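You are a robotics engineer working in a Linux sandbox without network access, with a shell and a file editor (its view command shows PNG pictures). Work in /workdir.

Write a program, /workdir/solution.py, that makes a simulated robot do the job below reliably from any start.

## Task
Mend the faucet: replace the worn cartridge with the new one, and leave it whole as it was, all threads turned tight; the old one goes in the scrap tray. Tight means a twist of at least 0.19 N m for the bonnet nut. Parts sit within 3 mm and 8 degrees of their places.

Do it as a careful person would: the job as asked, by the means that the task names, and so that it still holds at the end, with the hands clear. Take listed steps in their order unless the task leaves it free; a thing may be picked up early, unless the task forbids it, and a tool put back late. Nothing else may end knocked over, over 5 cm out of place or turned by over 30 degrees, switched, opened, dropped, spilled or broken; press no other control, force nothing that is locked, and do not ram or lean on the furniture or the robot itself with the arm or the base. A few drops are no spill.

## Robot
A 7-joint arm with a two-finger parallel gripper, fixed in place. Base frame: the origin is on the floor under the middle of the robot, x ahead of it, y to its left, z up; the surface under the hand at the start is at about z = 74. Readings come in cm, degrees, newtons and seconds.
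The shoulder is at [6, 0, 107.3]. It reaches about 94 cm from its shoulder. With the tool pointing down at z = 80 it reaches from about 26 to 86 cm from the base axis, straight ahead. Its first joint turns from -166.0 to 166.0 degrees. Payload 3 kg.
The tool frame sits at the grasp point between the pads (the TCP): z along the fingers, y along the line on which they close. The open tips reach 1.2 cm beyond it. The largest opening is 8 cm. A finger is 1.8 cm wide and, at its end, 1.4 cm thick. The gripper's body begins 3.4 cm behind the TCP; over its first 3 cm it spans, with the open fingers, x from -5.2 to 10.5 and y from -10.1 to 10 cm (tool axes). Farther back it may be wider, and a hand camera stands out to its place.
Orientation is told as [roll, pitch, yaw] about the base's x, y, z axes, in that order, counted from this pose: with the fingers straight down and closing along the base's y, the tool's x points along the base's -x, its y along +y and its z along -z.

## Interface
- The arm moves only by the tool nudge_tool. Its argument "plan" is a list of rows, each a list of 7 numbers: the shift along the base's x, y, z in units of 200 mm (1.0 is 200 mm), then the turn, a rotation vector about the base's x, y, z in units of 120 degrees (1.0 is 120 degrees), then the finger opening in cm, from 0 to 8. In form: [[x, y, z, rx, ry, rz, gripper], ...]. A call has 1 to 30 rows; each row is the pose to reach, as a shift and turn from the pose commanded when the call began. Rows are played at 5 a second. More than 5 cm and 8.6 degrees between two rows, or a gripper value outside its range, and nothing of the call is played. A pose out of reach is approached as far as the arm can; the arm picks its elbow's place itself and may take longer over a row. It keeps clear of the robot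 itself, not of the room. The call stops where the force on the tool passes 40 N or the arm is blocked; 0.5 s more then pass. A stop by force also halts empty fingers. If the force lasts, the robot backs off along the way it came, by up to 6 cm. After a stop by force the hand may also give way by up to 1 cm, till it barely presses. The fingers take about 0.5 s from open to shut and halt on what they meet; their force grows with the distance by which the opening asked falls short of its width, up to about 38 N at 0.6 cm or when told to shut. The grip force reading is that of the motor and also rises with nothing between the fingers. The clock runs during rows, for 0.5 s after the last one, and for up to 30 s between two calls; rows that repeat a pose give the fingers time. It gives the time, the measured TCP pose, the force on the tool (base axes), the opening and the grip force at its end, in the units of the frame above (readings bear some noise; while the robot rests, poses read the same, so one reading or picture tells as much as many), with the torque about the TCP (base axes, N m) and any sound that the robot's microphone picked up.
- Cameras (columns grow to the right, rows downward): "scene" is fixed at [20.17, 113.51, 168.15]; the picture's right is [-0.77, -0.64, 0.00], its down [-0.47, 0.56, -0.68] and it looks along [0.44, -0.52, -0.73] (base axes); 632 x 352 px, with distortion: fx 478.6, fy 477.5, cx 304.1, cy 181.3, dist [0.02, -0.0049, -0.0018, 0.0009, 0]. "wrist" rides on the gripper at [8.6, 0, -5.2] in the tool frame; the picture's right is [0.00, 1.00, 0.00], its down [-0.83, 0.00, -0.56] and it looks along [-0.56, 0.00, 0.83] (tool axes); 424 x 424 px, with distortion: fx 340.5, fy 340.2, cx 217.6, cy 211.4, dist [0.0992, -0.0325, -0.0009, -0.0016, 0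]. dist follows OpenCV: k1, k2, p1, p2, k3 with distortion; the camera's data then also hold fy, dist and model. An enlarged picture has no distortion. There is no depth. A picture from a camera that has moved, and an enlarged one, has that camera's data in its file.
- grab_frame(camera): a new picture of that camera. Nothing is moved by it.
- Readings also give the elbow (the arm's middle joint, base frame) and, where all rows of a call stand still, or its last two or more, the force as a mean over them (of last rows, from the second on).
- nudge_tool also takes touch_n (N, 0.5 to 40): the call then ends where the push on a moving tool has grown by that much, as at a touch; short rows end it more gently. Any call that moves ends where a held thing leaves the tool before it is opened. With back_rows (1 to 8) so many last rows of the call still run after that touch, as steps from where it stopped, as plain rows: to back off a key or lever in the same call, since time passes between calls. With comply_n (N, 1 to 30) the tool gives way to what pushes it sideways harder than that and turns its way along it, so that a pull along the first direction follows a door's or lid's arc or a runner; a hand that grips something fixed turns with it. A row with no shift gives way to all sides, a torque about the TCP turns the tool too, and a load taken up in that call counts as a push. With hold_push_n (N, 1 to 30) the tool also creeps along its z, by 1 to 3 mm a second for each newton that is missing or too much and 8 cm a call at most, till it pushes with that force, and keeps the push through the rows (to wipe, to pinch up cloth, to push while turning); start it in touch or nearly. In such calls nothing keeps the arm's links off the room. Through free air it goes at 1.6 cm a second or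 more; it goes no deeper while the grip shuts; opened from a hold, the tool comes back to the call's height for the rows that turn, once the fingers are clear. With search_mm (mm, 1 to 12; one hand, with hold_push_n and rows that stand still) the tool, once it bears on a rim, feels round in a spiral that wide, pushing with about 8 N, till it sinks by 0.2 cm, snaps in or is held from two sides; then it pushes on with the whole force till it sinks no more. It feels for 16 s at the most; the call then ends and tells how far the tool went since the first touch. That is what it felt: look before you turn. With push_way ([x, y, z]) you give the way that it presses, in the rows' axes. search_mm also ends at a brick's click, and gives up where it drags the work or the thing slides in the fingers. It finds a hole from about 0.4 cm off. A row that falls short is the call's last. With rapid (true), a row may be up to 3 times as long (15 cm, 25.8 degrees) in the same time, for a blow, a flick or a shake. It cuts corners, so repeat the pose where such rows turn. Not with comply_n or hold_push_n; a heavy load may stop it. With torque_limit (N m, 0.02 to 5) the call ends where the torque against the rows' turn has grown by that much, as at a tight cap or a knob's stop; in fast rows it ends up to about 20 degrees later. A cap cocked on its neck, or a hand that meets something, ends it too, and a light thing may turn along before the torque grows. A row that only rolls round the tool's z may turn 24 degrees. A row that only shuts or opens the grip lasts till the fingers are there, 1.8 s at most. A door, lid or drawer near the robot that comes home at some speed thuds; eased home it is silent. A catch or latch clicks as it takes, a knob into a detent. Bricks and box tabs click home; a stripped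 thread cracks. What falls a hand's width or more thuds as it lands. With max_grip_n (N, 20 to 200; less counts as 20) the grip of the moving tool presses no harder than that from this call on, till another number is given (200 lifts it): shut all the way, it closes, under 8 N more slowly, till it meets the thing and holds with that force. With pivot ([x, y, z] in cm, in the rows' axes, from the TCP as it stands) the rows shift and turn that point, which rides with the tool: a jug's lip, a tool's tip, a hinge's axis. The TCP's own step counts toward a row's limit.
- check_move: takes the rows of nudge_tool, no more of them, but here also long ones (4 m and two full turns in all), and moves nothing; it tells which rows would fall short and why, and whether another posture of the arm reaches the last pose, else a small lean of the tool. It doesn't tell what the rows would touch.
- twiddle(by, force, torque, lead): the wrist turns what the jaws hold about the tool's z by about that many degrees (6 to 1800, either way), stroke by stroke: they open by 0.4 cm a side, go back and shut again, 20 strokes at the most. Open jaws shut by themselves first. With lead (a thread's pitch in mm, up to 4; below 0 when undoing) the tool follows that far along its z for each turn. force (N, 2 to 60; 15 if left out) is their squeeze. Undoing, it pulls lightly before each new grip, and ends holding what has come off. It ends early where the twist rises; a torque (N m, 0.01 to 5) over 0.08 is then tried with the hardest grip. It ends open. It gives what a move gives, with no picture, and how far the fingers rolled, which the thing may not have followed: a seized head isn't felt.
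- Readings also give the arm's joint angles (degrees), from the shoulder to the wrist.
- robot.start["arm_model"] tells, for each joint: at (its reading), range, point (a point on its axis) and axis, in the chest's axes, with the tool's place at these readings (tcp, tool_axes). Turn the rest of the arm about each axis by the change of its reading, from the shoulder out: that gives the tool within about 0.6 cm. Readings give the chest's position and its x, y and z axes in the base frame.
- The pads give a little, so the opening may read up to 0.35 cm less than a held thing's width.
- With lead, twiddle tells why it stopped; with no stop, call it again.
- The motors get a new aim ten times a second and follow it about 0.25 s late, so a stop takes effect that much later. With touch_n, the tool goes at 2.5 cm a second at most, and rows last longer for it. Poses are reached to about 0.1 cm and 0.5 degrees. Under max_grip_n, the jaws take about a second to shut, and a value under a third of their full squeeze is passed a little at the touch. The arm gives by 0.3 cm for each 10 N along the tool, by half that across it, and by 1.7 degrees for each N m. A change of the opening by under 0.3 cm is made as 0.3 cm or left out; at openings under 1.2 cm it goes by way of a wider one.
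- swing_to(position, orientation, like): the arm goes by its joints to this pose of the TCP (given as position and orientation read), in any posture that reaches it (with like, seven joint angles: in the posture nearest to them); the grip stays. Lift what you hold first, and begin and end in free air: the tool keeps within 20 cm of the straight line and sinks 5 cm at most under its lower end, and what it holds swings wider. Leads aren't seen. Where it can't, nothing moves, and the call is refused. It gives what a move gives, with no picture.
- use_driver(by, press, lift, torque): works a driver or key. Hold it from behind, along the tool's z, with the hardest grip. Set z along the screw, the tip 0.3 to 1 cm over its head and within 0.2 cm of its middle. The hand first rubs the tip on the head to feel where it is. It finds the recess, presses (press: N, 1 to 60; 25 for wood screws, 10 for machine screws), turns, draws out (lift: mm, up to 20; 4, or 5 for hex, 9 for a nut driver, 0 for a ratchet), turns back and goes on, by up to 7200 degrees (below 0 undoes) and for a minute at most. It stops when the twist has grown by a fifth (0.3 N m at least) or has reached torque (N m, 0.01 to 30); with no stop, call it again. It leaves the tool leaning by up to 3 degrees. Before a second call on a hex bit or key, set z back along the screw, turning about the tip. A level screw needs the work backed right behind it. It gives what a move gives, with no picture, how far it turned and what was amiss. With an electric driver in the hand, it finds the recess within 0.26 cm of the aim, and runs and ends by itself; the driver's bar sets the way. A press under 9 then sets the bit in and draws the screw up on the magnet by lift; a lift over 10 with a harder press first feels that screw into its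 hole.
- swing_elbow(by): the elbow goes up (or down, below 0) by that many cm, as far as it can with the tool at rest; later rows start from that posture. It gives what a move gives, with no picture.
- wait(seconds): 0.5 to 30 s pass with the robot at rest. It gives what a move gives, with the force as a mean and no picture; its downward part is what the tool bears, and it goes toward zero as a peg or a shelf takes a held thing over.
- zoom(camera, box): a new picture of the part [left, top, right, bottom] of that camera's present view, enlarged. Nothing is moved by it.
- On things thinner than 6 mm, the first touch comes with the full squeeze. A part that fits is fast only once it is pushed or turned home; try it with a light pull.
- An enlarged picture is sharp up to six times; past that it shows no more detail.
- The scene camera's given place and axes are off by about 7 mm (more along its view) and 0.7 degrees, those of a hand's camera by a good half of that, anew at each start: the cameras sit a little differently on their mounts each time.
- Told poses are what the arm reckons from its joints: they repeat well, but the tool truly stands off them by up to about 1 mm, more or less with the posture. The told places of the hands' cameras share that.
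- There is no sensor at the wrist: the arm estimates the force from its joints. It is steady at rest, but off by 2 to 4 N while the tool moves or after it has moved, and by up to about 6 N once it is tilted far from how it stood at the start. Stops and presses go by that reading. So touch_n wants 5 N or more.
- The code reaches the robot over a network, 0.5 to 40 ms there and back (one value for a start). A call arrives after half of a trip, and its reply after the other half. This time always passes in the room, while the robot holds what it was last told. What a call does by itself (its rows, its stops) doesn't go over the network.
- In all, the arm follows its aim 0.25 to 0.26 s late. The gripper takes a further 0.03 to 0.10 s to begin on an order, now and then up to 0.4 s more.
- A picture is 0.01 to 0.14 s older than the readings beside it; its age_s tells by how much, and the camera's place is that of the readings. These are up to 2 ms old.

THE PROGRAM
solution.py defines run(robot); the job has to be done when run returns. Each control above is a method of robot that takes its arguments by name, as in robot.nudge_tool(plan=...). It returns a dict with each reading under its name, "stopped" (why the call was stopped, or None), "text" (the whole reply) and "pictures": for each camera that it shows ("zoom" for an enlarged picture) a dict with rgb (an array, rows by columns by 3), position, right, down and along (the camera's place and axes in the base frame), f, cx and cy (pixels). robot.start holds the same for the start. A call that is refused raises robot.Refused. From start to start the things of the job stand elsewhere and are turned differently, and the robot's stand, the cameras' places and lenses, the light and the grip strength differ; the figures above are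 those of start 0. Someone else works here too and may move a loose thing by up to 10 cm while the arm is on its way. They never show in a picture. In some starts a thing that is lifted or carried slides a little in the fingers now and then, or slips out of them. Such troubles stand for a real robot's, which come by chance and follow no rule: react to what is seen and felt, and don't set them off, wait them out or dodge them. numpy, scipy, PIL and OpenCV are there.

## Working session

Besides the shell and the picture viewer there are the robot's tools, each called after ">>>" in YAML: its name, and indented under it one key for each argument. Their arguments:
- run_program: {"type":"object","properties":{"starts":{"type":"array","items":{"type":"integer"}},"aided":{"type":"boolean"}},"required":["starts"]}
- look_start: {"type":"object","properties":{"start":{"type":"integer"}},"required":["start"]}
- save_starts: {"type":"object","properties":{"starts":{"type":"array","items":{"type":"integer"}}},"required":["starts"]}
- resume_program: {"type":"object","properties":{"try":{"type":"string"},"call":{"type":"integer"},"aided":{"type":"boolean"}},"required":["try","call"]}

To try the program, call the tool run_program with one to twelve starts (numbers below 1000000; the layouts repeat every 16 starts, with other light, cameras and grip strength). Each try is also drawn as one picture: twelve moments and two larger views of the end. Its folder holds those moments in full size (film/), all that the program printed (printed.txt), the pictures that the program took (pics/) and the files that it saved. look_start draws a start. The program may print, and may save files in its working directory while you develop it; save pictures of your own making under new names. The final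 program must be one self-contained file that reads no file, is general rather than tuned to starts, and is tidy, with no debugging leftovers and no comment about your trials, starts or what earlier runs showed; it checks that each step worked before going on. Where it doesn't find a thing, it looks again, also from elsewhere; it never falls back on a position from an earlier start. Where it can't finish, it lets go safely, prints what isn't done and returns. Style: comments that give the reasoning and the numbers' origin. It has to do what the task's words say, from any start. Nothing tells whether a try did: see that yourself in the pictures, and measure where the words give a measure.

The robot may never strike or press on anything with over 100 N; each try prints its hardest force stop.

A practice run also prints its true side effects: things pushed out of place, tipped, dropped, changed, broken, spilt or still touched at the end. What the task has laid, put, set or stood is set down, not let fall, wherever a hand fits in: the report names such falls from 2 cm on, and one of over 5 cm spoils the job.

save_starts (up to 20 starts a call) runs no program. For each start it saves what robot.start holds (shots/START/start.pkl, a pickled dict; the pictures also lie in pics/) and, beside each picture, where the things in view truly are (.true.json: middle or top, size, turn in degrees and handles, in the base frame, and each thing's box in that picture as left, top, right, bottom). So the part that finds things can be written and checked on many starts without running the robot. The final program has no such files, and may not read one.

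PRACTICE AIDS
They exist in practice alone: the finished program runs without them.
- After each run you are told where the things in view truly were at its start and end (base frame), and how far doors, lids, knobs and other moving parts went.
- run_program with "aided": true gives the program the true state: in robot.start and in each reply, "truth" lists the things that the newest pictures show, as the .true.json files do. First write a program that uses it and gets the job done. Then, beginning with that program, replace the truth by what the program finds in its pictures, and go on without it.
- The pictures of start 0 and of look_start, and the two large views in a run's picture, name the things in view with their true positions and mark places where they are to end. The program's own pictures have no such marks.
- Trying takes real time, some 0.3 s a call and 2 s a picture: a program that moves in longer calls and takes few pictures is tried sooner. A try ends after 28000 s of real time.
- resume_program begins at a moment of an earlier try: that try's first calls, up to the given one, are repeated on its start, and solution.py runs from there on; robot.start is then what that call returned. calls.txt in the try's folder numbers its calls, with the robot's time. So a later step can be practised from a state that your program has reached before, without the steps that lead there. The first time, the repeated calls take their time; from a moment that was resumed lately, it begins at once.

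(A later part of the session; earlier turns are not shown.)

```bash
cd /workdir && ls runs | tail -8 && wc -l src/*.py && grep '^   #' runs/025_start48/log.txt | head -150
```

```text
024_start55
024_start56
024_start57
024_start58
024_start59
024_start60
025_start48
025_start51
  321 src/a_core.py
  105 src/b_find.py
  149 src/d_parts.py
   91 src/dbg.py
  184 src/e_fit.py
  153 src/f_bench.py
  560 src/g_job.py
   10 src/x_run1.py
  134 src/x_run2.py
 1707 total
   # look_at scrap tray 0.68 at [54.11 34.52 75.11] tilt 2.2 yaw 99.2 err [ 0.41 -0.08 -0.39] tilt 0
   # look_at scrap tray 0.41 at [54.89 35.43 75.28] tilt 3.8 yaw 9.2 err [ 1.19  0.83 -0.22] tilt 0
   # look_at scrap tray 0.48 at [55.22 33.92 75.4 ] tilt 1.9 yaw 9.5 err [ 1.52 -0.68 -0.1 ] tilt 0
   # look_at scrap tray 0.03 at [58.59 62.08 75.42] tilt 0.7 yaw 1.1 err [ 4.89 27.48 -0.08] tilt 0
   # look_at scrap tray 0.67 at [54.05 34.8  74.85] tilt 1.0 yaw 99.7 err [ 0.35  0.2  -0.65] tilt 0
   # look_at scrap tray 0.67 at [53.95 34.52 75.2 ] tilt 1.1 yaw 99.7 err [ 0.25 -0.08 -0.3 ] tilt 0
   # look_at scrap tray 0.38 at [54.84 35.43 75.38] tilt 3.7 yaw 9.3 err [ 1.14  0.83 -0.12] tilt 0
   # look_at scrap tray 0.46 at [53.74 34.24 75.36] tilt 3.5 yaw 98.6 err [ 0.04 -0.36 -0.14] tilt 0
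   # look_at scrap tray 0.40 at [54.82 35.45 75.38] tilt 3.8 yaw 9.3 err [ 1.12  0.85 -0.12] tilt 0
   # look_at scrap tray 0.82 at [53.49 34.44 75.41] tilt 0.1 yaw 99.5 err [-0.21 -0.16 -0.09] tilt 0
   # look_at scrap tray 0.42 at [54.9  35.42 75.27] tilt 3.8 yaw 9.2 err [ 1.2   0.82 -0.23] tilt 0
   # look_at scrap tray 0.41 at [53.63 35.2  75.43] tilt 2.8 yaw 9.3 err [-0.07  0.6  -0.07] tilt 0
   # look_at scrap tray 0.02 at [77.53 49.28 75.41] tilt 0.6 yaw 111.1 err [23.83 14.68 -0.09] tilt 0
   # look_at scrap tray 0.41 at [54.94 35.41 75.13] tilt 3.4 yaw 9.1 err [ 1.24  0.81 -0.37] tilt 0
   # look_at scrap tray 0.63 at [54.26 34.58 75.15] tilt 0.9 yaw 99.4 err [ 0.56 -0.02 -0.35] tilt 0
   # look_at scrap tray 0.37 at [54.85 35.47 75.4 ] tilt 3.6 yaw 9.3 err [ 1.15  0.87 -0.1 ] tilt 0
   # look_at scrap tray 0.47 at [54.08 34.17 75.14] tilt 2.0 yaw 99.4 err [ 0.38 -0.43 -0.36] tilt 0
   # look_at scrap tray 0.47 at [54.88 35.57 74.98] tilt 6.1 yaw 8.1 err [ 1.18  0.97 -0.52] tilt 0
   # look_at scrap tray 0.47 at [52.7  33.58 75.41] tilt 1.4 yaw 9.0 err [-1.   -1.02 -0.09] tilt 0
   # look_at scrap tray 0.74 at [53.58 35.   74.55] tilt 1.1 yaw 99.0 err [-0.12  0.4  -0.95] tilt 0
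   # look_at scrap tray 0.02 at [55.03 28.32 75.41] tilt 0.0 yaw 152.3 err [ 1.33 -6.28 -0.09] tilt 0
   # look_at scrap tray 0.04 at [75.31 40.1  75.41] tilt 0.2 yaw 102.9 err [21.61  5.5  -0.09] tilt 0
   # look_at scrap tray 0.45 at [54.76 35.74 75.4 ] tilt 2.0 yaw 8.9 err [ 1.06  1.14 -0.1 ] tilt 0
   # look_at scrap tray 0.78 at [53.98 34.6  75.  ] tilt 1.6 yaw 99.7 err [ 0.28 -0.   -0.5 ] tilt 0
   # look_at scrap tray 0.82 at [54.01 34.49 74.82] tilt 0.5 yaw 99.3 err [ 0.31 -0.11 -0.68] tilt 0
   # look_at scrap tray 0.47 at [55.04 33.87 75.41] tilt 1.4 yaw 9.8 err [ 1.34 -0.73 -0.09] tilt 0
   # look_at scrap tray 0.56 at [53.47 34.37 75.4 ] tilt 2.2 yaw 101.5 err [-0.23 -0.23 -0.1 ] tilt 0
   # look_at scrap tray 0.48 at [55.07 33.89 75.41] tilt 1.2 yaw 9.8 err [ 1.37 -0.71 -0.09] tilt 0
   # look_at scrap tray 0.82 at [53.42 34.07 75.29] tilt 2.3 yaw 99.2 err [-0.28 -0.53 -0.21] tilt 0
   # look_at scrap tray 0.04 at [64.46 61.56 75.42] tilt 0.3 yaw 163.7 err [10.76 26.96 -0.08] tilt 0
   # look_at scrap tray 0.46 at [55.11 33.8  75.38] tilt 4.4 yaw 10.7 err [ 1.41 -0.8  -0.12] tilt 0
   # look_at scrap tray 0.09 at [49.52 32.43 75.41] tilt 0.8 yaw 56.8 err [-4.18 -2.17 -0.09] tilt 0
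   # look_at scrap tray 0.02 at [48.39 39.21 75.41] tilt 0.0 yaw -1.9 err [-5.31  4.61 -0.09] tilt 0
   # look_at scrap tray 0.44 at [54.21 34.01 75.14] tilt 2.3 yaw 99.3 err [ 0.51 -0.59 -0.36] tilt 0
   # look_at scrap tray 0.58 at [54.1  34.65 74.77] tilt 4.2 yaw 100.4 err [ 0.4   0.05 -0.73] tilt 0
   # look_at new cartridge 0.73 at [73.09 33.63 77.98] tilt 0.1 yaw 93.8 err [-0.01 -0.17 -0.12] tilt 0
   # look_at new cartridge 0.74 at [73.08 33.65 77.97] tilt 0.4 yaw 92.7 err [-0.02 -0.15 -0.13] tilt 0
   # survey [65.07 49.89 73.91] spout 179.8 mount [-0.53 -0.01  0.39]
   # look_on_post handle 0.75 at [61.53 49.92 93.09] tilt 2.7 yaw 179.6 err [ 0.13 -0.08 -0.11] tilt 3
   # PRINT the hand cannot get at the handle. Not done: take off the handle; take off the dome; take off the limit ring; take off the bonnet nut; take off the pressure ring; put the worn cartridge in the tray; fit the new cartridge; fit the pressure ring; fit the bonnet nut; fit the limit ring; fit the dome; fit the handle; check the tray
```

```bash
cd /workdir && cat src/a_core.py
```

```text
from contextlib import suppress
from dataclasses import dataclass
from functools import partial
from itertools import combinations, product

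import cv2
import numpy as np
from scipy.optimize import least_squares
from scipy.spatial.transform import Rotation


    """A part slipped, moved or stuck: it has to be looked for and handled anew."""


class Trouble(Exception):
    """A step did not work and its retries are used up."""


# ---------------------------------------------------------------- geometry
# Lengths are in cm and angles in degrees throughout.

UP = np.array([0.0, 0.0, 1.0])
FINGERS_DOWN = np.diag([-1.0, 1.0, -1.0])   # tool axes at orientation [0, 0, 0]


def turn(axis, angle):
    return Rotation.from_euler(axis, angle, degrees=True).as_matrix()


def rotation(vector):
    return Rotation.from_rotvec(vector, degrees=True).as_matrix()


def rotation_vector(matrix):
    return Rotation.from_matrix(matrix).as_rotvec(degrees=True)


def norm(vector):
    return np.linalg.norm(vector, axis=-1)


def unit(vector):
    return vector / (norm(vector)[..., None] + 1e-9)


def wrap(angle, period=360.0):
    return (angle + period / 2) % period - period / 2


def heading(vector):
    return np.degrees(np.arctan2(vector[1], vector[0]))


def along(angle):
    angle = np.radians(angle)
    return np.stack([np.cos(angle), np.sin(angle), 0 * angle], -1)


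def at_height(point, z):
    return np.array([point[0], point[1], z], float)


def tilt_of(axes):
    return np.degrees(np.arccos(np.clip(axes[2, 2], -1, 1)))


def righting(axes):
    """The least turn that brings a body's z upright."""
    return rotation(unit(np.cross(axes[:, 2], UP)) * tilt_of(axes))


def hand(yaw, lean=0.0):
    """Tool axes: fingers down, turned by yaw, the tips swung away from the camera by lean."""
    return turn('z', yaw) @ turn('y', -lean) @ FINGERS_DOWN


def yaw_and_tilt(axes):
    """Splits tool axes into a turn about the vertical and the tilt that remains."""
    x, y, z, w = Rotation.from_matrix(axes @ FINGERS_DOWN).as_quat()
    yaw = wrap(2 * np.degrees(np.arctan2(z, w)))
    return yaw, rotation_vector(turn('z', -yaw) @ axes @ FINGERS_DOWN)


# --------------------------------------------------------------------- arm

OPEN = 8.0
ROW_TURN = 8.0            # a row may turn 8.6 degrees
ROWS_PER_CALL = 20        # keeps a call's whole turn under 180 degrees
WRIST_TURN = (-100, 200)  # hand yaw less bearing: the last joint's range, with a margin
# From the arm's model: the wrist's centre lies 20.7 behind the TCP and 8.8 beside the tool's
# axis, and upper arm and forearm together are 71.9 long.
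WRIST_BEHIND, WRIST_BESIDE, ARM_LENGTH = 20.7, 8.8, 71.9


class Arm:
    """Moves to absolute poses; the robot's rows are relative to its last commanded pose."""

    def __init__(self, robot):
        self.robot = robot
        start = robot.start
        self.shoulder = (np.array(start['chest position'])
                         + np.array(start['arm_model']['point'][1]) @ np.array(start['chest axes']))
        self.opening = OPEN
        self.note(start)
        self.aim = (self.p, self.axes)

    def note(self, reply):
        self.p = np.array(reply['position'], float)
        self.axes = turn('xyz', reply['orientation']) @ FINGERS_DOWN
        self.width = reply['grip_width']
        self.force = np.array(reply['contact_force'], float)
        self.torque = np.array(reply['wrist_torque'], float)
        self.last_joint = reply['joint angles'][6]
        self.stopped = reply['stopped']
        self.text = reply['text']

    def bearing(self, point):
        return heading(point - self.shoulder)

    def radius(self, point):
        return norm((point - self.shoulder)[:2])

    def around(self, bearing, radius, z):
        return at_height(self.shoulder + radius * along(bearing), z)

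    def wrist_turn(self, point, axes):
        """Hand yaw less bearing, unwrapped about the middle of the last joint's range."""
        middle = np.mean(WRIST_TURN)
        return middle + wrap(yaw_and_tilt(axes)[0] - self.bearing(point) - middle)

    def reaches(self, point, axes, margin=0.6):
        fingers = axes[:, 2]
        to_shoulder = self.shoulder - (point - WRIST_BEHIND * fingers)
        beside = to_shoulder - (to_shoulder @ fingers) * fingers
        stretch = norm(to_shoulder - WRIST_BESIDE * beside / norm(beside))
        return (stretch < ARM_LENGTH - margin and self.radius(point) > 30
                and WRIST_TURN[0] <= self.wrist_turn(point, axes) <= WRIST_TURN[1])

    def play(self, poses, **options):
        """Plays poses as rows. True if the arm got to the last one."""
        for first in range(0, len(poses), ROWS_PER_CALL):
            batch = poses[first:first + ROWS_PER_CALL]
            p0, axes0 = self.aim
            rows = [np.r_[(p - p0) / 20, rotation_vector(axes @ axes0.T) / 120, self.opening].tolist()
                    for p, axes in batch]
            self.note(self.robot.nudge_tool(plan=rows, **options))
            self.aim = batch[-1]
            if self.stopped or 'out of reach' in self.text:
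                way = batch[-1][0] - p0
                if 'touch_n' in options and "row's line" in (self.stopped or ''):
                    # After a touch the command stays on the straight line that was being followed.
                    self.aim = (p0 + way * ((self.p - p0) @ way) / (way @ way), batch[-1][1])
                else:
                    self.aim = (self.p, self.axes)
                return False
        return True

    def trust_readings(self, share):
        """Moves the reckoned command toward the reading. In free air the two differ only by the
        arm's scatter of about 0.06, so a share of a quarter averages that out and stops drift."""
        p, axes = self.aim
        if norm(self.p - p) > 0.3:
            share = 1.0
        self.aim = (p + share * (self.p - p), rotation(share * rotation_vector(self.axes @ axes.T)) @ axes)

    def follow(self, waypoints, step, settle=0, **options):
        """Goes straight from pose to pose, by rows of at most step."""
        poses = [self.aim]
        for point, axes in waypoints:
            p0, axes0 = poses[-1]
            spin = rotation_vector(axes @ axes0.T)
            count = int(np.ceil(max(norm(point - p0) / step, norm(spin) / ROW_TURN) - 1e-3))
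            poses += [(p0 + (point - p0) * s / count, rotation(spin * s / count) @ axes0) for s in range(1, count + 1)]
        return self.play(poses[1:] + poses[-1:] * settle, **options)

    def line(self, point, axes=None, step=2.5, settle=0, **options):
        return self.follow([(point, self.aim[1] if axes is None else axes)], step, settle, **options)

    def way_round(self, point, axes):
        """Poses round the base to a goal, the wrist turning the way that stays within its range."""
        def polar(p, a):
            return np.r_[self.bearing(p), self.radius(p), p[2], self.wrist_turn(p, a), yaw_and_tilt(a)[1]]
        begin, end = polar(*self.aim), polar(point, axes)
        end[0] = begin[0] + wrap(end[0] - begin[0])
        change = end - begin
        length = norm([np.radians(change[0]) * max(begin[1], end[1]), change[1], change[2]])
        spin = np.hypot(change[0] + change[3], norm(change[4:]))
        count = int(max(1, np.ceil(length / 3), np.ceil(spin / (ROW_TURN - 0.5))))
        return [(self.around(*q[:3]), turn('z', q[0] + q[3]) @ rotation(q[4:]) @ FINGERS_DOWN)
                for q in np.linspace(begin, end, count + 1)]

    def arc(self, point, axes, settle=0):
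        arrived = self.follow(self.way_round(point, axes), 3.5, settle)
        self.trust_readings(0.25)
        return arrived

    def grip(self, opening, **options):
        self.opening = float(np.clip(opening, 0, OPEN))
        self.play([self.aim] * 3, **options)

    def roll(self, angle, rise=0.0, step=ROW_TURN, **options):
        """Turns the hand about the vertical, rising steadily as it goes."""
        p, axes = self.aim
        count = int(np.ceil(abs(angle) / step))
        return self.play([(p + rise * s * UP, turn('z', angle * s) @ axes)
                          for s in np.arange(1, count + 1) / count], **options)


# ----------------------------------------------------------------- cameras

class View:
    """An undistorted picture and the pinhole camera that took it."""

    def __init__(self, picture, origin, axes):
        self.rgb = np.asarray(picture['rgb'])
        self.f = picture['f']
        self.centre = np.array([picture['cx'], picture['cy']])
        self.origin, self.axes = origin, axes
        self.fields = {}
        if 'dist' in picture:
            self.f *= 1.04      # crops the border that undistorting leaves empty
            lens, pinhole = (np.array([[fx, 0, self.centre[0]], [0, fy, self.centre[1]], [0, 0, 1]])
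                             for fx, fy in ((picture['f'], picture['fy']), (self.f, self.f)))
            maps = cv2.initUndistortRectifyMap(lens, np.array(picture['dist'], float), None, pinhole,
                                               self.rgb.shape[1::-1], cv2.CV_32FC1)
            self.rgb = cv2.remap(self.rgb, *maps, cv2.INTER_LINEAR, borderMode=cv2.BORDER_REPLICATE)

    def project(self, points):
        seen = (points - self.origin) @ self.axes
        return self.f * seen[..., :2] / np.maximum(seen[..., 2:], 0.1) + self.centre

    def rays(self, pixels):
        flat = (np.asarray(pixels, float) - self.centre) / self.f
        return np.concatenate([flat, np.ones_like(flat[..., :1])], -1) @ self.axes.T

    def on_level(self, pixels, z):
        """Where the pixels' rays meet the level z (very far away if they never do)."""
        rays = self.rays(pixels)
        return self.origin + rays * (z - self.origin[2]) / np.minimum(rays[..., 2:], -1e-3)

    def shows(self, pixels, border=2):
        height, width = self.rgb.shape[:2]
        return ((pixels >= border) & (pixels <= [width - 1 - border, height - 1 - border])).all(-1)


def sample(image, pixels):
    """The image's values at any array of sub-pixel places."""
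    flat = np.asarray(pixels, np.float32).reshape(-1, 2)
    padded = np.zeros(((len(flat) // 1024 + 1) * 1024, 2), np.float32)    # remap wants short rows
    padded[:len(flat)] = flat
    values = cv2.remap(image, padded.reshape(-1, 1024, 2), None, cv2.INTER_LINEAR)
    return values.reshape(len(padded), -1)[:len(flat)].reshape(pixels.shape[:-1] + image.shape[2:])


def told_pose(picture):
    u, _, vt = np.linalg.svd(np.array([picture['right'], picture['down'], picture['along']], float).T)
    return np.array(picture['position'], float), u @ vt


class Eye:
    """The wrist camera. Its place on the hand starts as told and is then calibrated."""

    def __init__(self, robot, arm):
        self.robot, self.arm = robot, arm
        self.lens = robot.start['pictures']['wrist']
        origin, axes = told_pose(self.lens)
        self.told = (arm.axes.T @ (origin - arm.p), arm.axes.T @ axes)
        self.offset, self.axes = self.told

    def view(self, picture):
        view = View(picture, self.arm.p + self.arm.axes @ self.offset, self.arm.axes @ self.axes)
        view.tool, view.width = (self.arm.p, self.arm.axes), self.arm.width
        return view

    def look(self):
        return self.view(self.robot.grab_frame(camera='wrist')['pictures']['wrist'])

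    def zoom(self, point, radius):
        """An enlarged picture of what lies within radius of a point."""
        seen = (self.arm.axes.T @ (point - self.arm.p) - self.offset) @ self.axes
        size = np.array(np.shape(self.lens['rgb'])[1::-1])
        depth = max(seen[2], 1.0)
        middle = self.lens['f'] * seen[:2] / depth + [self.lens['cx'], self.lens['cy']]
        half = np.clip(self.lens['f'] * radius / depth, size.min() / 12, size.min() / 2)   # sharp up to 6 times
        middle = np.clip(middle, half, size - half)
        box = np.r_[middle - half, middle + half].round().astype(int).tolist()
        return self.view(self.robot.zoom(camera='wrist', box=box)['pictures']['zoom'])

    def facing(self, point, axes, distance, right=0.0, down=0.0):
        """The TCP's place that puts a point in the middle of the picture, or that far beside
        it, as shares of the distance."""
        return point - axes @ (self.offset + distance * self.axes @ [right, down, 1])


def shares(rgb):
    """Red, green and blue as shares of their sum; the 20 keeps dark noise colourless."""
    values = np.asarray(rgb, np.float32)
    return np.moveaxis(values / (values.sum(-1, keepdims=True) + 20), -1, 0)


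def is_blue(rgb):
    r, g, b = shares(rgb)
    return (b - r > 0.13) & (b > g)


def is_red(rgb):
    # Wood, brass and brown have green midway between red and blue; in red paint it falls short.
    r, g, b = shares(rgb)
    return (r - 2 * g + b > 0.17) & (r > 1.3 * b)


def patches(view, mask, z, least=4):
    """The mask's connected patches as (pixel, point, area in cm2), taken to lie level at z."""
    count, _, stats, centres = cv2.connectedComponentsWithStats(mask.astype(np.uint8))
    found = []
    for pixels, centre in zip(stats[1:, cv2.CC_STAT_AREA], centres[1:]):
        if pixels >= least:
            point, right, down = view.on_level(centre + [[0, 0], [1, 0], [0, 1]], z)
            found.append((centre, point, pixels * norm(np.cross(right - point, down - point))))
    return found
```

```bash
cd /workdir && cat src/b_find.py src/d_parts.py
```

```text
# ------------------------------------------- finding the faucet by its mark
# The handle's top bears a blue and a red square side by side.

TABLE = 74.0              # as told; the mark's measured height corrects it
MARK_HEIGHT = 20.79       # over the table, on the whole faucet
MARK_PITCH, MARK_AREA = 0.6, 0.33


def find_marks(view, z, slack=1.5):
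    """Pairs of a blue and a red patch that have the mark's size, within a factor of slack."""
    def squares(mask):
        return [p for p in patches(view, mask, z) if slack ** -2.5 < p[2] / MARK_AREA < slack ** 2]
    reds = squares(is_red(view.rgb))
    return [(np.array([blue[0], red[0]]), np.array([blue[1], red[1]]))
            for blue in squares(is_blue(view.rgb)) for red in reds
            if 1 / slack < norm(blue[1] - red[1]) / MARK_PITCH < slack]


def nearest_mark(view, point, within, slack=1.3):
    marks = [m for m in find_marks(view, point[2], slack) if norm(m[1].mean(0) - point) < within]
    return min(marks, key=lambda m: norm(m[1].mean(0) - point), default=None)


def fit_mount(eye, sightings, squares):
    """Fits the camera's place on the hand and the mark's place to all sightings of the mark."""
    def mount(x):
        return eye.told[0] + x[:3], eye.told[1] @ rotation(x[3:6])

    def misses(x):
        offset, axes = mount(x)
        out = []
        for view, pixels in sightings:
            p, tool = view.tool
            seen = ((x[6:].reshape(2, 3) - p) @ tool - offset) @ axes
            out.append(seen[:, :2] - (pixels - view.centre) / view.f * seen[:, 2:])
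        return np.ravel(out)

    def residuals(x):
        # Weights: a sighting is good to 0.02; the mount is told to about 0.7 and 0.5 degrees;
        # the two squares lie level; their height is known to about 1.
        return np.r_[misses(x) / 0.02, x[:3] / 0.7, x[3:6] / 0.5, (x[8] - x[11]) / 0.02, x[8] - squares[0, 2]]

    x = least_squares(residuals, np.r_[np.zeros(6), squares.ravel()]).x
    x = least_squares(residuals, x, loss='soft_l1', f_scale=2).x
    return mount(x), x[6:].reshape(2, 3), np.sqrt(np.mean(misses(x) ** 2))


def calibrate(arm, eye, squares):
    """Looks at the mark from all round. Returns the two squares' places, or None if it is no mark.

    Turning and leaning the hand show where the camera sits across its view, sightings near the
    picture's edges show where it sits along it, and near against far views tell a turned
    camera from a shifted one."""
    guess = squares
    sightings = []
    plan = [(0, 0, 24, 0, 0), (0, 20, 17, 0, 0), (0, 0, 15, 0, 0), (0, 0, 15, 0.4, 0), (0, 0, 15, -0.4, 0),
            (0, 0, 14, 0, -0.4), (-80, 0, 15, 0, 0), (90, 0, 15, 0.4, 0), (90, 20, 17, -0.4, 0), (90, -20, 17, 0, 0),
            (180, 0, 15, 0, 0), (180, -20, 17, 0, 0), (180, -10, 26, 0, 0)]
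    for wrist, lean, distance, right, down in plan:
        mark = squares.mean(0)
        bearing = arm.bearing(mark)
        axes = hand(bearing + wrist, lean)
        point = eye.facing(mark, axes, distance, right, down)
        point[2] = max(point[2], mark[2] + 5)      # fingers and camera stay over the handle
        point = next((p for p in (point - back * along(bearing) for back in range(7))
                      if arm.reaches(p, axes)), None)
        if point is None or not arm.arc(point, axes, settle=2):
            continue
        spread = 3.0 if len(sightings) < 7 else 1.5
        view = eye.zoom(mark, spread)
        seen = nearest_mark(view, mark, spread)
        if seen is not None:
            sightings.append((view, seen[0]))
            (eye.offset, eye.axes), squares, miss = fit_mount(eye, sightings, guess)
        elif not sightings and distance < 17:
            break
    if len(sightings) >= 9 and miss < 0.05 and abs(squares[0, 2] - guess[0, 2]) < 3:
        return squares
    eye.offset, eye.axes = eye.told
    return None


def find_faucet(robot, arm, eye):
    """Sweeps the table with the wrist camera, first where the scene camera points."""
    level = TABLE + MARK_HEIGHT
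    scene = robot.start['pictures']['scene']
    hint = View(scene, *told_pose(scene)).on_level([scene['cx'], scene['cy']], TABLE)
    arm.line(at_height(arm.p, max(arm.p[2], level + 14)))
    for radius, distance in ((70, 28), (50, 28), (74, 20)):
        for swing in (0, 18, -18, 36, -36, 54, -54):
            bearing = arm.bearing(hint) + swing
            axes = hand(bearing)
            if not arm.arc(eye.facing(arm.around(bearing, radius, level), axes, distance), axes, settle=1):
                continue
            for _, squares in find_marks(eye.look(), level, slack=2.2):
                mark = squares.mean(0)
                closer = nearest_mark(eye.zoom(mark, 3.0), mark, 2.0) if arm.radius(mark) < 84 else None
                if closer is not None:
                    squares = calibrate(arm, eye, closer[1])
                    if squares is not None:
                        return squares
                    break
    raise Trouble('the faucet was not found')


# ------------------------------------------------------------ shapes of parts

SPACING = 0.25      # between the points that stand for an edge
SKIN = 0.04         # a ray has to run this deep in a body to count as blocked


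def circle(radius, z):
    """Points on a level circle, and the directions out from its middle."""
    outward = along(np.linspace(0, 360, int(2 * np.pi * radius / SPACING) + 4, endpoint=False))
    return radius * outward + z * UP, outward


def stretch(a, b):
    """Points along a straight edge, and its direction at each."""
    count = max(3, round(norm(b - a) / SPACING))
    points = a + (b - a) * ((np.arange(count) + 0.5) / count)[:, None]
    return points, np.tile((b - a) / norm(b - a), (count, 1))


class Shape:
    """A body turned from an outline of (radius, height) pairs, with boxes fixed to it.

    The outline runs outward along the foot, then up. A box is two opposite corners."""

    def __init__(self, outline, boxes=()):
        self.outline = np.array(outline, float)
        self.boxes = np.array(boxes, float).reshape(-1, 2, 3)
        self.radius = max([self.outline[:, 0].max(), *self.boxes[:, 1, 1]])
        self.height = max([self.outline[:, 1].max(), *self.boxes[:, 1, 2]])
        self.middle = self.height / 2 * UP
        self.walls = list(zip(self.outline, np.roll(self.outline, -1, 0)))

        self.section = np.zeros((int(self.height / SKIN) + 4, int(self.radius / SKIN) + 3), np.uint8)
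        cv2.fillPoly(self.section, [np.rint(self.outline / SKIN + [0, 1]).astype(np.int32)], 1)
        self.section = cv2.erode(self.section, np.ones((3, 3), np.uint8)).astype(bool)

        edges = [circle(*corner) for corner in self.outline if corner[0] > 0]
        edges = [(points, np.cross(UP, outward)) for points, outward in edges]
        skin = [circle(*(a + (b - a) * share))[0][::3] for a, b in self.walls if max(a[0], b[0]) > 0
                for share in np.arange(0.25, norm(b - a), 0.6) / norm(b - a)]
        for low, high in self.boxes:
            corners = [np.where(pick, high, low) for pick in np.ndindex(2, 2, 2)]
            edges += [stretch(a, b) for a, b in combinations(corners, 2) if np.count_nonzero(a - b) == 1]
            for axis, side in np.ndindex(3, 2):
                face = np.array([low, high])
                face[:, axis] = face[side, axis]
                skin.append(stretch(*face)[0][1:-1])
        self.creases = [np.vstack(column) for column in zip(*edges)]
        self.skin = np.vstack(skin)
        self.points = np.vstack([self.creases[0], self.skin])
        self.size = norm(self.points - self.middle).max()

    def contains(self, points):
        rows, columns = self.section.shape
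        row = np.clip(points[..., 2] / SKIN + 1.5, 0, rows - 1).astype(int)
        column = np.minimum(np.hypot(points[..., 0], points[..., 1]) / SKIN + 0.5, columns - 1).astype(int)
        inside = self.section[row, column]
        for low, high in self.boxes:
            inside |= ((points > low + SKIN) & (points < high - SKIN)).all(-1)
        return inside

    def edges(self, camera):
        """Creases, and the lines where round walls turn away from a camera (in the body's axes)."""
        edges = [self.creases]
        for a, b in self.walls:
            if b[1] - a[1] > SPACING and a[0] > 0:
                grazing = (a[0] + (camera[2] - a[1]) * (b[0] - a[0]) / (b[1] - a[1])) / (norm(camera[:2]) + 1e-9)
                for side in (-1, 1) if abs(grazing) < 1 else ():
                    outward = along(heading(camera) + side * np.degrees(np.arccos(grazing)))
                    edges.append(stretch(a[0] * outward + a[1] * UP, b[0] * outward + b[1] * UP))
        return [np.vstack(column) for column in zip(*edges)]


# Measured in enlarged pictures. Small chamfers count as one edge through their middle.
LUGS_AND_STEM = [[(1.75, -0.21, 0.06), (2.02, 0.21, 1.06)], [(-2.02, -0.21, 0.06), (-1.75, 0.21, 1.06)],
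                 [(-0.43, -0.43, 5.4), (0.43, 0.43, 8.17)]]
SHOULDER_AND_NECK = [(1.75, 3.4), (1.2, 3.4), (1.2, 5.29), (1.1, 5.4), (0, 5.4)]
WORN_SHAPE = Shape([(0, 0), (1.73, 0.08)] + SHOULDER_AND_NECK, LUGS_AND_STEM)
NEW_SHAPE = Shape([(0, 0), (1.73, 0.08), (1.76, 1.34), (1.76, 1.68)] + SHOULDER_AND_NECK, LUGS_AND_STEM)
RING_SHAPE = Shape([(1.26, 0.07), (1.845, 0.03), (1.845, 0.78), (1.25, 0.73)])
NUT_SHAPE = Shape([(2.1, 0), (2.37, 0), (2.37, 4.66), (1.26, 4.7), (1.28, 4.4), (2.1, 4.4)])
LIMIT_SHAPE = Shape([(0.71, 0.08), (1.135, 0.03), (1.135, 0.77), (0.7, 0.72)])
DOME_SHAPE = Shape([(2.55, 0), (2.75, 0), (2.75, 5.1), (1.6, 6.4), (1.25, 6.4), (1.25, 6.25), (2.55, 5.0)])
HANDLE_SHAPE = Shape([(0, 0), (2.0, 0.03), (2.0, 2.27), (1.72, 2.7), (0, 2.7)],
                     [[(1.8, -0.85, 1.85), (9.18, 0.85, 2.5)],          # lever
                      [(0.58, -0.61, 2.7), (1.14, 0.61, 2.71)]])        # mark
TRAY_SHAPE = Shape([(0, 0), (0, 3.0)], [[(-6.5, -5.5, 0), (6.5, 5.5, 3.0)]])


def tint(rgb):
    """Warmth, greenness and lightness, as logarithms: another light only adds a constant to them."""
    r, g, b = np.moveaxis(np.log(np.asarray(rgb, np.float32) + 15), -1, 0)
    return np.stack([r - b, 2 * g - r - b, (r + g + b) / 3], -1)


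# Colours are told against the table's wood, which stays within 0.16 in warmth and 0.03 in greenness.
COLOURS = {
    'wood': lambda warm, green, light: (abs(warm) < 0.22) & (abs(green) < 0.07),
    'chrome': lambda warm, green, light: (abs(warm + 0.4) < 0.24) & (abs(green + 0.08) < 0.15),
    'white': lambda warm, green, light: (abs(warm + 0.45) < 0.25) & (light > -0.3),
    'red': lambda warm, green, light: (warm > 0.2) & (green < -0.4),
    'brass': lambda warm, green, light: (warm > 0.28) & (green > 0.04),
    'blue': lambda warm, green, light: warm < -0.7,
    'brown': lambda warm, green, light: (abs(warm - 0.2) < 0.3) & (abs(green + 0.22) < 0.17),
}


def spins(step, period=360):
    return [turn('z', angle) for angle in np.arange(0, period, step)]


def lying(tilt, period=360, rolls=(np.eye(3),)):
    return [yaw @ turn('y', tilt) @ roll for yaw in spins(12, period) for roll in rolls]


# The ways in which things lie on a table. Stem and lever sink until they touch it.
UPRIGHT, UPSIDE_DOWN = np.eye(3), turn('x', 180)
CUP_RESTS = [UPRIGHT, UPSIDE_DOWN] + lying(90)
RING_RESTS = [UPRIGHT] + lying(90, 180)
CARTRIDGE_RESTS = spins(15, 180) + lying(96, rolls=spins(90, 180))
HANDLE_RESTS = [yaw @ turn('y', sag) @ turn('x', roll)
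                for roll, sag in ((0, 0), (90, 7), (180, 0), (270, 7)) for yaw in spins(8)]


@dataclass(eq=False)
class Part:
    name: str
    shape: Shape
    rests: list
    colour: str
    coloured: float         # the least share of its surface that shows the colour
    period: float = 0       # after this turn it is the same again; 0 if it is round
    seat: float = 0         # height of its foot over the table, in the faucet
    width: float = 0        # between the pads
    pinch: tuple = ()       # how far from its foot it is held: standing, lying, upside down
    depth: float = 0.6      # how far beyond the TCP that is
    steady: float = 22      # let go with less tilt than this, it rocks upright


HANDLE = Part('handle', HANDLE_SHAPE, HANDLE_RESTS, 'chrome', 0.2, 360, 17.95, 4.0, (1.3, 0.6, 0.6), steady=35)
DOME = Part('dome', DOME_SHAPE, CUP_RESTS, 'chrome', 0.08, 0, 11.5, 5.5, (4.65, 4.0, 1.0))
LIMIT = Part('limit ring', LIMIT_SHAPE, RING_RESTS, 'red', 0.5, 0, 17.1, 2.3, (0.4, 0.4, 0.4), 0.95, 55)
NUT = Part('bonnet nut', NUT_SHAPE, CUP_RESTS, 'brass', 0.3, 0, 11.6, 4.8, (4.3, 3.7, 1.0), 0.7)
RING = Part('pressure ring', RING_SHAPE, RING_RESTS, 'white', 0.3, 0, 15.1, 3.7, (0.5, 0.4, 0.4), 0.95, 55)
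WORN = Part('worn cartridge', WORN_SHAPE, CARTRIDGE_RESTS, 'brown', 0.15, 180, 11.7, 2.4, (4.45,) * 3)
NEW = Part('new cartridge', NEW_SHAPE, CARTRIDGE_RESTS, 'blue', 0.2, 180, 11.7, 2.4, (4.45,) * 3)
TRAY = Part('scrap tray', TRAY_SHAPE, spins(8, 180), 'red', 0.7, 180)
```

```bash
cd /workdir && cat src/e_fit.py src/f_bench.py
```

```text
# ------------------------------------------------- fitting shapes to pictures
# A pose is (place of the foot's middle, axes). Chrome mirrors the table, so parts are
# recognised by their edges, and colour only says where to look.

def placed(pose, points):
    return pose[0] + points @ pose[1].T


def behind_fingers(view, points, margin=0.0):
    """Which points lie in the fingers or behind them, as the camera sees it."""
    rays = view.origin + unit(points - view.origin)[..., None, :] * np.arange(8, 14, 0.25)[:, None]
    x, y, z = np.moveaxis((rays - view.tool[0]) @ view.tool[1], -1, 0)
    beside = abs(y) - view.width / 2
    within = (beside > -margin) & (beside < 2.0 - 0.5 * z + margin) & (abs(x) < 1.1 + margin) & (z < 1.3 + margin)
    return (within & (np.arange(8, 14, 0.25) < norm(points - view.origin)[..., None])).any(-1)


def unhidden(view, shape, pose, points):
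    """Which of a body's points neither the body itself nor the fingers hide from the camera."""
    toward = unit((view.origin - pose[0]) @ pose[1] - points)
    rays = points[:, None] + toward[:, None] * np.arange(0.1, 8, 0.12)[:, None]
    return ~shape.contains(rays).any(1) & ~behind_fingers(view, placed(pose, points))


def visible_edges(view, shape, pose):
    """The edge points that the view should show, with their pixels and the normals there."""
    points, directions = shape.edges((view.origin - pose[0]) @ pose[1])
    keep = unhidden(view, shape, pose, points)
    pixels = view.project(placed(pose, points[keep]))
    ahead = view.project(placed(pose, points[keep] + 0.01 * directions[keep])) - pixels
    return points[keep], pixels, unit(ahead)[:, ::-1] * [1, -1]


def edge_field(view, blur):
    """Each pixel's contrast, squared, along twice the angle of its gradient: light-to-dark and
    dark-to-light then count alike. Logarithms take out the light, and hue counts 2.5-fold."""
    if blur not in view.fields:
        logs = np.log(cv2.GaussianBlur(view.rgb.astype(np.float32), (0, 0), blur) + 15)
        logs += 1.5 * (logs - logs.mean(-1, keepdims=True))
        dx, dy = (cv2.Sobel(logs, -1, *order) * blur / 3 for order in ((1, 0), (0, 1)))
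        view.fields[blur] = np.stack([(dx * dx - dy * dy).sum(-1), (2 * dx * dy).sum(-1)], -1)
    return view.fields[blur]


def contrast_across(field, pixels, normals):
    doubled = np.stack([normals[..., 0] ** 2 - normals[..., 1] ** 2, 2 * normals.prod(-1)], -1)
    values = sample(field, pixels)
    return (values * doubled).sum(-1), norm(values)


FAINT = 0.2 ** 2     # the squared contrast of strong wood grain


def match_edges(view, shape, pose, window):
    """For each visible edge point: how far off (cm) the picture's edge lies, and how surely."""
    points, pixels, normals = visible_edges(view, shape, pose)
    shown = view.shows(pixels, 4)
    points, pixels, normals = points[shown], pixels[shown], normals[shown]
    scale = view.f / norm(placed(pose, shape.middle) - view.origin)
    spread = max(window * scale, 0.8)
    steps = np.arange(-2.5 * spread - 1, 2.5 * spread + 1, 0.5)
    across, total = contrast_across(edge_field(view, 1.0), pixels[:, None] + normals[:, None] * steps[:, None],
                                    normals[:, None])
    across = np.maximum(2 * across - total, 0)        # none is left of an edge 30 degrees askew
    before, here, after = across[:, :-2], across[:, 1:-1], across[:, 2:]
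    peaks = steps[1:-1] + 0.25 * (after - before) / np.maximum(2 * here - before - after, 1e-9)
    odds = ((here > before) & (here >= after)) * here / (here + FAINT) * np.exp(-0.5 * (peaks / spread) ** 2)
    return points, normals / scale, (odds * peaks).sum(1) / (odds.sum(1) + 1e-9) / scale, odds.max(1)


def fit(views, shape, guess, slack, frame=np.eye(3), reach=0.4):
    """Moves a pose until the shape's edges lie on those in the views. Returns it with the share
    of edges that were found. slack: how far it may shift along and turn about frame's axes."""
    pivot = placed(guess, shape.middle)

    def moved(x):
        spin = rotation(frame @ x[3:])
        return pivot + frame @ x[:3] + spin @ (guess[0] - pivot), spin @ guess[1]

    x = np.zeros(6)
    for window in np.geomspace(reach, 0.035, 12):
        pose = moved(x)
        rows, misses = [np.diag(1 / np.array(slack, float))], [-x / slack]
        for view in views:
            points, normals, offsets, sureness = match_edges(view, shape, pose, window)
            pixels = view.project(placed(pose, points))
            slopes = np.stack([((view.project(placed(moved(x + 1e-3 * change), points)) - pixels) * normals).sum(-1)
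                               for change in np.eye(6)], -1) / 1e-3
            weight = np.sqrt(sureness) / (2 * window)       # neighbours err alike, hence the 2
            rows.append(slopes * weight[:, None])
            misses.append(offsets * weight)
        x += np.linalg.lstsq(np.vstack(rows), np.concatenate(misses), rcond=None)[0]
    pose = moved(x)
    found = np.concatenate([match_edges(view, shape, pose, 0.05)[3] for view in views])
    return pose, found.sum() / max(len(found), 20)


def coloured(view, colour, wood):
    if colour not in view.fields:
        tints = tint(cv2.GaussianBlur(view.rgb, (0, 0), 1)) - wood
        view.fields[colour] = COLOURS[colour](*np.moveaxis(tints, -1, 0)).astype(np.float32)
    return view.fields[colour]


def colour_scores(view, part, mask, axes, places):
    """For each place, 1 if enough of the part's surface would show its colour, else less."""
    skin = part.shape.skin[::len(part.shape.skin) // 80 + 1]
    skin = skin[unhidden(view, part.shape, (places.mean(0), axes), skin)]
    pixels = view.project(places[:, None] + skin @ axes.T)
    share = sample(mask, pixels).sum(1) / np.maximum(view.shows(pixels).sum(1), 5)
    return np.minimum(share / part.coloured, 1)


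def edge_scores(view, shape, axes, places):
    """For each place, how well the shape's edges agree with the view's, to within about 0.2."""
    points, pixels, normals = visible_edges(view, shape, (places.mean(0), axes))
    every = len(points) // 100 + 1
    pixels = view.project(places[:, None] + points[::every] @ axes.T)
    blur = max(1.0, round(0.09 * view.f / norm(places.mean(0) - view.origin)))
    across, total = contrast_across(edge_field(view, blur), pixels, normals[::every])
    return (across / (total + FAINT)).sum(1) / max(pixels.shape[1], 20)


def recognise(view, part, wood, options, slack, frame=np.eye(3), tries=8):
    """Tries the part at all options, which are (axes, places), fits the most promising
    ones and returns the best pose with its score from 0 to 1."""
    mask = coloured(view, part.colour, wood)
    rough = []
    for axes, places in options:
        scores = edge_scores(view, part.shape, axes, places) * colour_scores(view, part, mask, axes, places)
        rough.append((scores.max(), (places[scores.argmax()], axes)))
    rough.sort(key=lambda entry: -entry[0])
    fits = []
    for _, guess in rough[:tries]:
        pose, found = fit([view], part.shape, guess, slack, frame, reach=0.25)
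        fits.append((pose, found * colour_scores(view, part, mask, pose[1], pose[0][None])[0]))
    return max(fits, key=lambda entry: entry[1])


def best_spin(view, shape, pose, span):
    """Turns a pose about its own axis to where lugs and stem agree best with the view. Their
    edges lie close together, so a fit alone may settle on the wrong ones."""
    def agreement(angle):
        points, _, _, sureness = match_edges(view, shape, (pose[0], pose[1] @ turn('z', angle)), 0.025)
        on_boxes = ((points[:, None] >= shape.boxes[:, 0]) & (points[:, None] <= shape.boxes[:, 1])).all(-1).any(-1)
        return sureness[on_boxes].sum() / (on_boxes.sum() + 10)
    angles = np.arange(-span, span, 1.0)
    scores = np.convolve([agreement(angle) for angle in angles], [1, 2, 3, 2, 1], 'same')
    return pose[0], pose[1] @ turn('z', angles[scores.argmax()])


def grid(*spans, step=0.3):
    """Offsets along x, y and z, each within its span either way."""
    lines = [step * np.arange(-round(span / step), round(span / step) + 1) for span in spans]
    return np.stack(np.meshgrid(*lines), -1).reshape(-1, 3)


def as_option(pose):
    return pose[1], pose[0][None]


def resting(part, point, within):
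    """Options for a part that rests on the level of a point, its bulk within a distance of it."""
    options = []
    for axes in part.rests:
        body = part.shape.points @ axes.T
        options.append((axes, point - at_height(body.mean(0), body[:, 2].min()) + grid(within, within, 0)))
    return options


def blobs(view, part, wood, level):
    """Points on the table where a patch of the part's colour and size lies, the plainest first."""
    size = part.shape.radius
    cells = view.on_level(view.centre, level + size / 2) + grid(30, 30, 0, step=0.25).reshape(241, 241, 3)
    pixels = view.project(cells)
    seen = view.shows(pixels) & ~behind_fingers(view, cells, 0.4)

    def blurred(colour, spread):
        return cv2.GaussianBlur(sample(coloured(view, colour, wood), pixels) * seen, (0, 0), spread * size / 0.25)
    standing_out = (blurred(part.colour, 0.7) - 1.3 * blurred(part.colour, 1.8)) * (0.2 + blurred('wood', 1.8))
    peaks = (standing_out == cv2.dilate(standing_out, np.ones((17, 17)))) & (standing_out > 0.015)
    return [at_height(cell, level) for cell in cells[peaks][np.argsort(-standing_out[peaks])]]


# ----------------------------------------------------- what stands on the table

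STEM_TOP = 19.9       # over the table, in the faucet
CRUISE = 10.0         # nothing travels lower over the table: a cartridge stands 8.2 high


@dataclass
class Box:
    """Something in the way: a rectangle seen from above, between two heights."""
    middle: np.ndarray
    heading: float
    half: tuple
    bottom: float
    top: float
    rounding: float = 0.0
    hollow: bool = False      # only its walls count

    def outside(self, points):
        local = abs(((points - self.middle) @ turn('z', self.heading))[..., :2]) - self.half + self.rounding
        return norm(np.maximum(local, 0)) + np.minimum(local.max(-1), 0) - self.rounding

    def beside(self, points):
        return abs(self.outside(points) + 0.3) - 0.3 if self.hollow else self.outside(points)

    def gap(self, points):
        return np.maximum(self.beside(points), np.maximum(points[..., 2] - self.top, self.bottom - points[..., 2]))


def box_round(part, pose):
    points = placed(pose, part.shape.points)
    middle, size, angle = cv2.minAreaRect(points[:, :2].astype(np.float32))
    rounding = min(size) / 2 if part is not TRAY and abs(pose[1][2, 2]) > 0.9 else 0.0
    return Box(at_height(middle, 0), angle, np.array(size) / 2, points[:, 2].min(), points[:, 2].max(),
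               rounding, hollow=part is TRAY)


def lattice(xs, ys, zs):
    return np.stack(np.meshgrid(xs, ys, zs), -1).reshape(-1, 3)


# Points on the hand's outside, in tool axes.
HAND_BODY = np.vstack([
    lattice(np.linspace(-3.0, 3.0, 5), np.linspace(-10.1, 10.1, 15), [-3.4, -6.2, -9.0]),
    lattice(np.linspace(-5.2, 10.5, 12), [-1.7, 0, 1.7], [-3.4, -7.0]),       # camera and its bracket
    lattice([-5.5, 0, 5.5], [-4, 0, 4], [-12.0, -15.0, -18.0])])              # wrist


def finger_points(opening):
    half = opening / 2
    return np.vstack([lattice([-0.9, 0.9], [-half - 1.4, -half, half, half + 1.4], [1.2]),
                      lattice([-1.1, 1.1], [-half - 2.6, half + 2.6], [-1.5])])


class Bench:
    """The faucet's place, where each part was last seen, and a 1 cm map of the bare table."""

    def __init__(self, arm, squares, views):
        # Seen from the spout, red is on the right; the mark lies 0.93 in front of the axis.
        self.spout = heading(squares[1] - squares[0]) + 90
        self.level = squares[:, 2].mean() - MARK_HEIGHT
        self.foot = at_height(squares.mean(0) - 0.93 * along(self.spout), self.level)
        self.poses = {part: self.seat(part) for part in (WORN, RING, NUT, LIMIT, DOME, HANDLE)}

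        steps = np.arange(-100.0, 101.0)
        self.cells = at_height(arm.shoulder, self.level) + lattice(steps, steps, [0]).reshape(201, 201, 3)
        self.radius = norm((self.cells - arm.shoulder)[..., :2])
        # Most of what the first views show is table.
        colours = np.vstack([self.colours(view)[1] for view in views])
        self.wood = np.median(tint(colours), 0)
        self.warmth = np.median(colours[:, 0] - colours[:, 2])
        self.bare = np.zeros(self.radius.shape, bool)
        for view in views:
            self.see(view)

    def colours(self, view):
        pixels = view.project(self.cells)
        shown = view.shows(pixels)
        return shown, sample(cv2.GaussianBlur(view.rgb, (0, 0), 1.5), pixels[shown]).astype(np.float32)

    def see(self, view):
        """Notes bare table. Wood keeps its red less blue in sun and shade; floor and paper
        stay under two thirds of it."""
        shown, colours = self.colours(view)
        self.bare[shown] |= (colours[:, 0] - colours[:, 2] > 0.68 * self.warmth) & ~is_red(colours)

    def lookup(self, values, points):
        index = np.clip(np.rint(points[..., :2] - self.cells[0, 0, :2]), 0, 200).astype(int)
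        return values[index[..., 1], index[..., 0]]

    def room(self):
        """For each cell, how far the bare table extends all round it."""
        return cv2.distanceTransform(cv2.medianBlur(self.bare.astype(np.uint8), 3), cv2.DIST_L2, 5)

    def ground(self):
        """For each cell, how high unknown things may stand there. They are taken to rise from
        their outline as the instruction card does: at 60 degrees, up to 26."""
        known = np.any([box.outside(self.cells) < 2 for box in self.boxes()], 0)
        inward = cv2.distanceTransform((~(self.bare | known)).astype(np.uint8), cv2.DIST_L2, 5)
        return self.level + np.clip(1.73 * (inward - 0.8), 0, 26)

    def seat(self, part):
        """A part's pose in the faucet: the lever points along the spout, the lugs across it."""
        return self.foot + part.seat * UP, turn('z', self.spout + (0 if part is HANDLE else 90))

    def on_post(self, pose):
        return norm((pose[0] - self.foot)[:2]) < 3 and pose[0][2] > self.level + 10

    def boxes(self, without=()):
        """The faucet's block, body and spout, and the parts."""
        z = self.level
        return [Box(self.foot, self.spout, (5.0, 7.0), z, z + 3),
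                Box(self.foot, self.spout, (2.8, 2.8), z, z + 13, rounding=2.8),
                Box(self.foot + 7.9 * along(self.spout), self.spout, (5.5, 1.7), z + 7.4, z + 12.1),
                *(box_round(part, pose) for part, pose in self.poses.items() if part not in without)]

    def supports(self, point, within=0.0):
        """The levels of the surfaces that come within a distance of a point: table, block, tray."""
        raised = [(self.boxes()[0], 3.0)] + [(box_round(TRAY, pose), 0.4) for pose in [self.poses.get(TRAY)] if pose]
        levels = [self.level + rise for box, rise in raised if box.outside(point) < within]
        return levels + [self.level] * all(box.outside(point) > -within for box, _ in raised)

    def in_tray(self, part, pose):
        points = placed(pose, part.shape.points)
        return box_round(TRAY, self.poses[TRAY]).outside(points).max() < 0.2 and points[:, 2].min() < self.level + 1

    def headroom(self, points, ground):
        """How much higher these points have to be to pass over everything with 1.5 to spare."""
        tops = np.maximum(self.lookup(ground, points) + 1.5, self.level + CRUISE)
        for box in self.boxes():
            tops = np.where(box.outside(points) < 2.5, np.maximum(tops, box.top + 1.5), tops)
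        return (tops - points[..., 2]).max(-1)

    def free_spots(self, reach_out):
        """Places to put a thing that extends by reach_out, the best first: with room for the hand,
        which is 10 long to each side, well within the arm's reach, and near the faucet."""
        cells = self.cells[::2, ::2][(self.radius[::2, ::2] > 38) & (self.radius[::2, ::2] < 70)]
        room, boxes = self.room(), self.boxes()

        def spare(points):
            # The hand's body passes over whatever is no higher than 4.
            gaps = [box.outside(points) + 5 * (box.top < self.level + 4) for box in boxes]
            return np.minimum(np.min(gaps, 0), self.lookup(room, points) + 2.5)
        score = np.minimum(np.minimum(spare(cells), spare(cells + reach_out) + 4), 13.5)
        score -= 0.05 * norm(cells - self.foot)
        return cells[np.argsort(-score)[:40]]

    def lookouts(self, near):
        """Points 16 apart that cover the table within reach, the nearest first."""
        near_wood = cv2.dilate(self.bare.astype(np.uint8), np.ones((5, 5))) > 0
        cells = self.cells[::16, ::16][(near_wood & (abs(self.radius - 60) < 26))[::16, ::16]]
        return cells[np.argsort(norm(cells - near))]
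```

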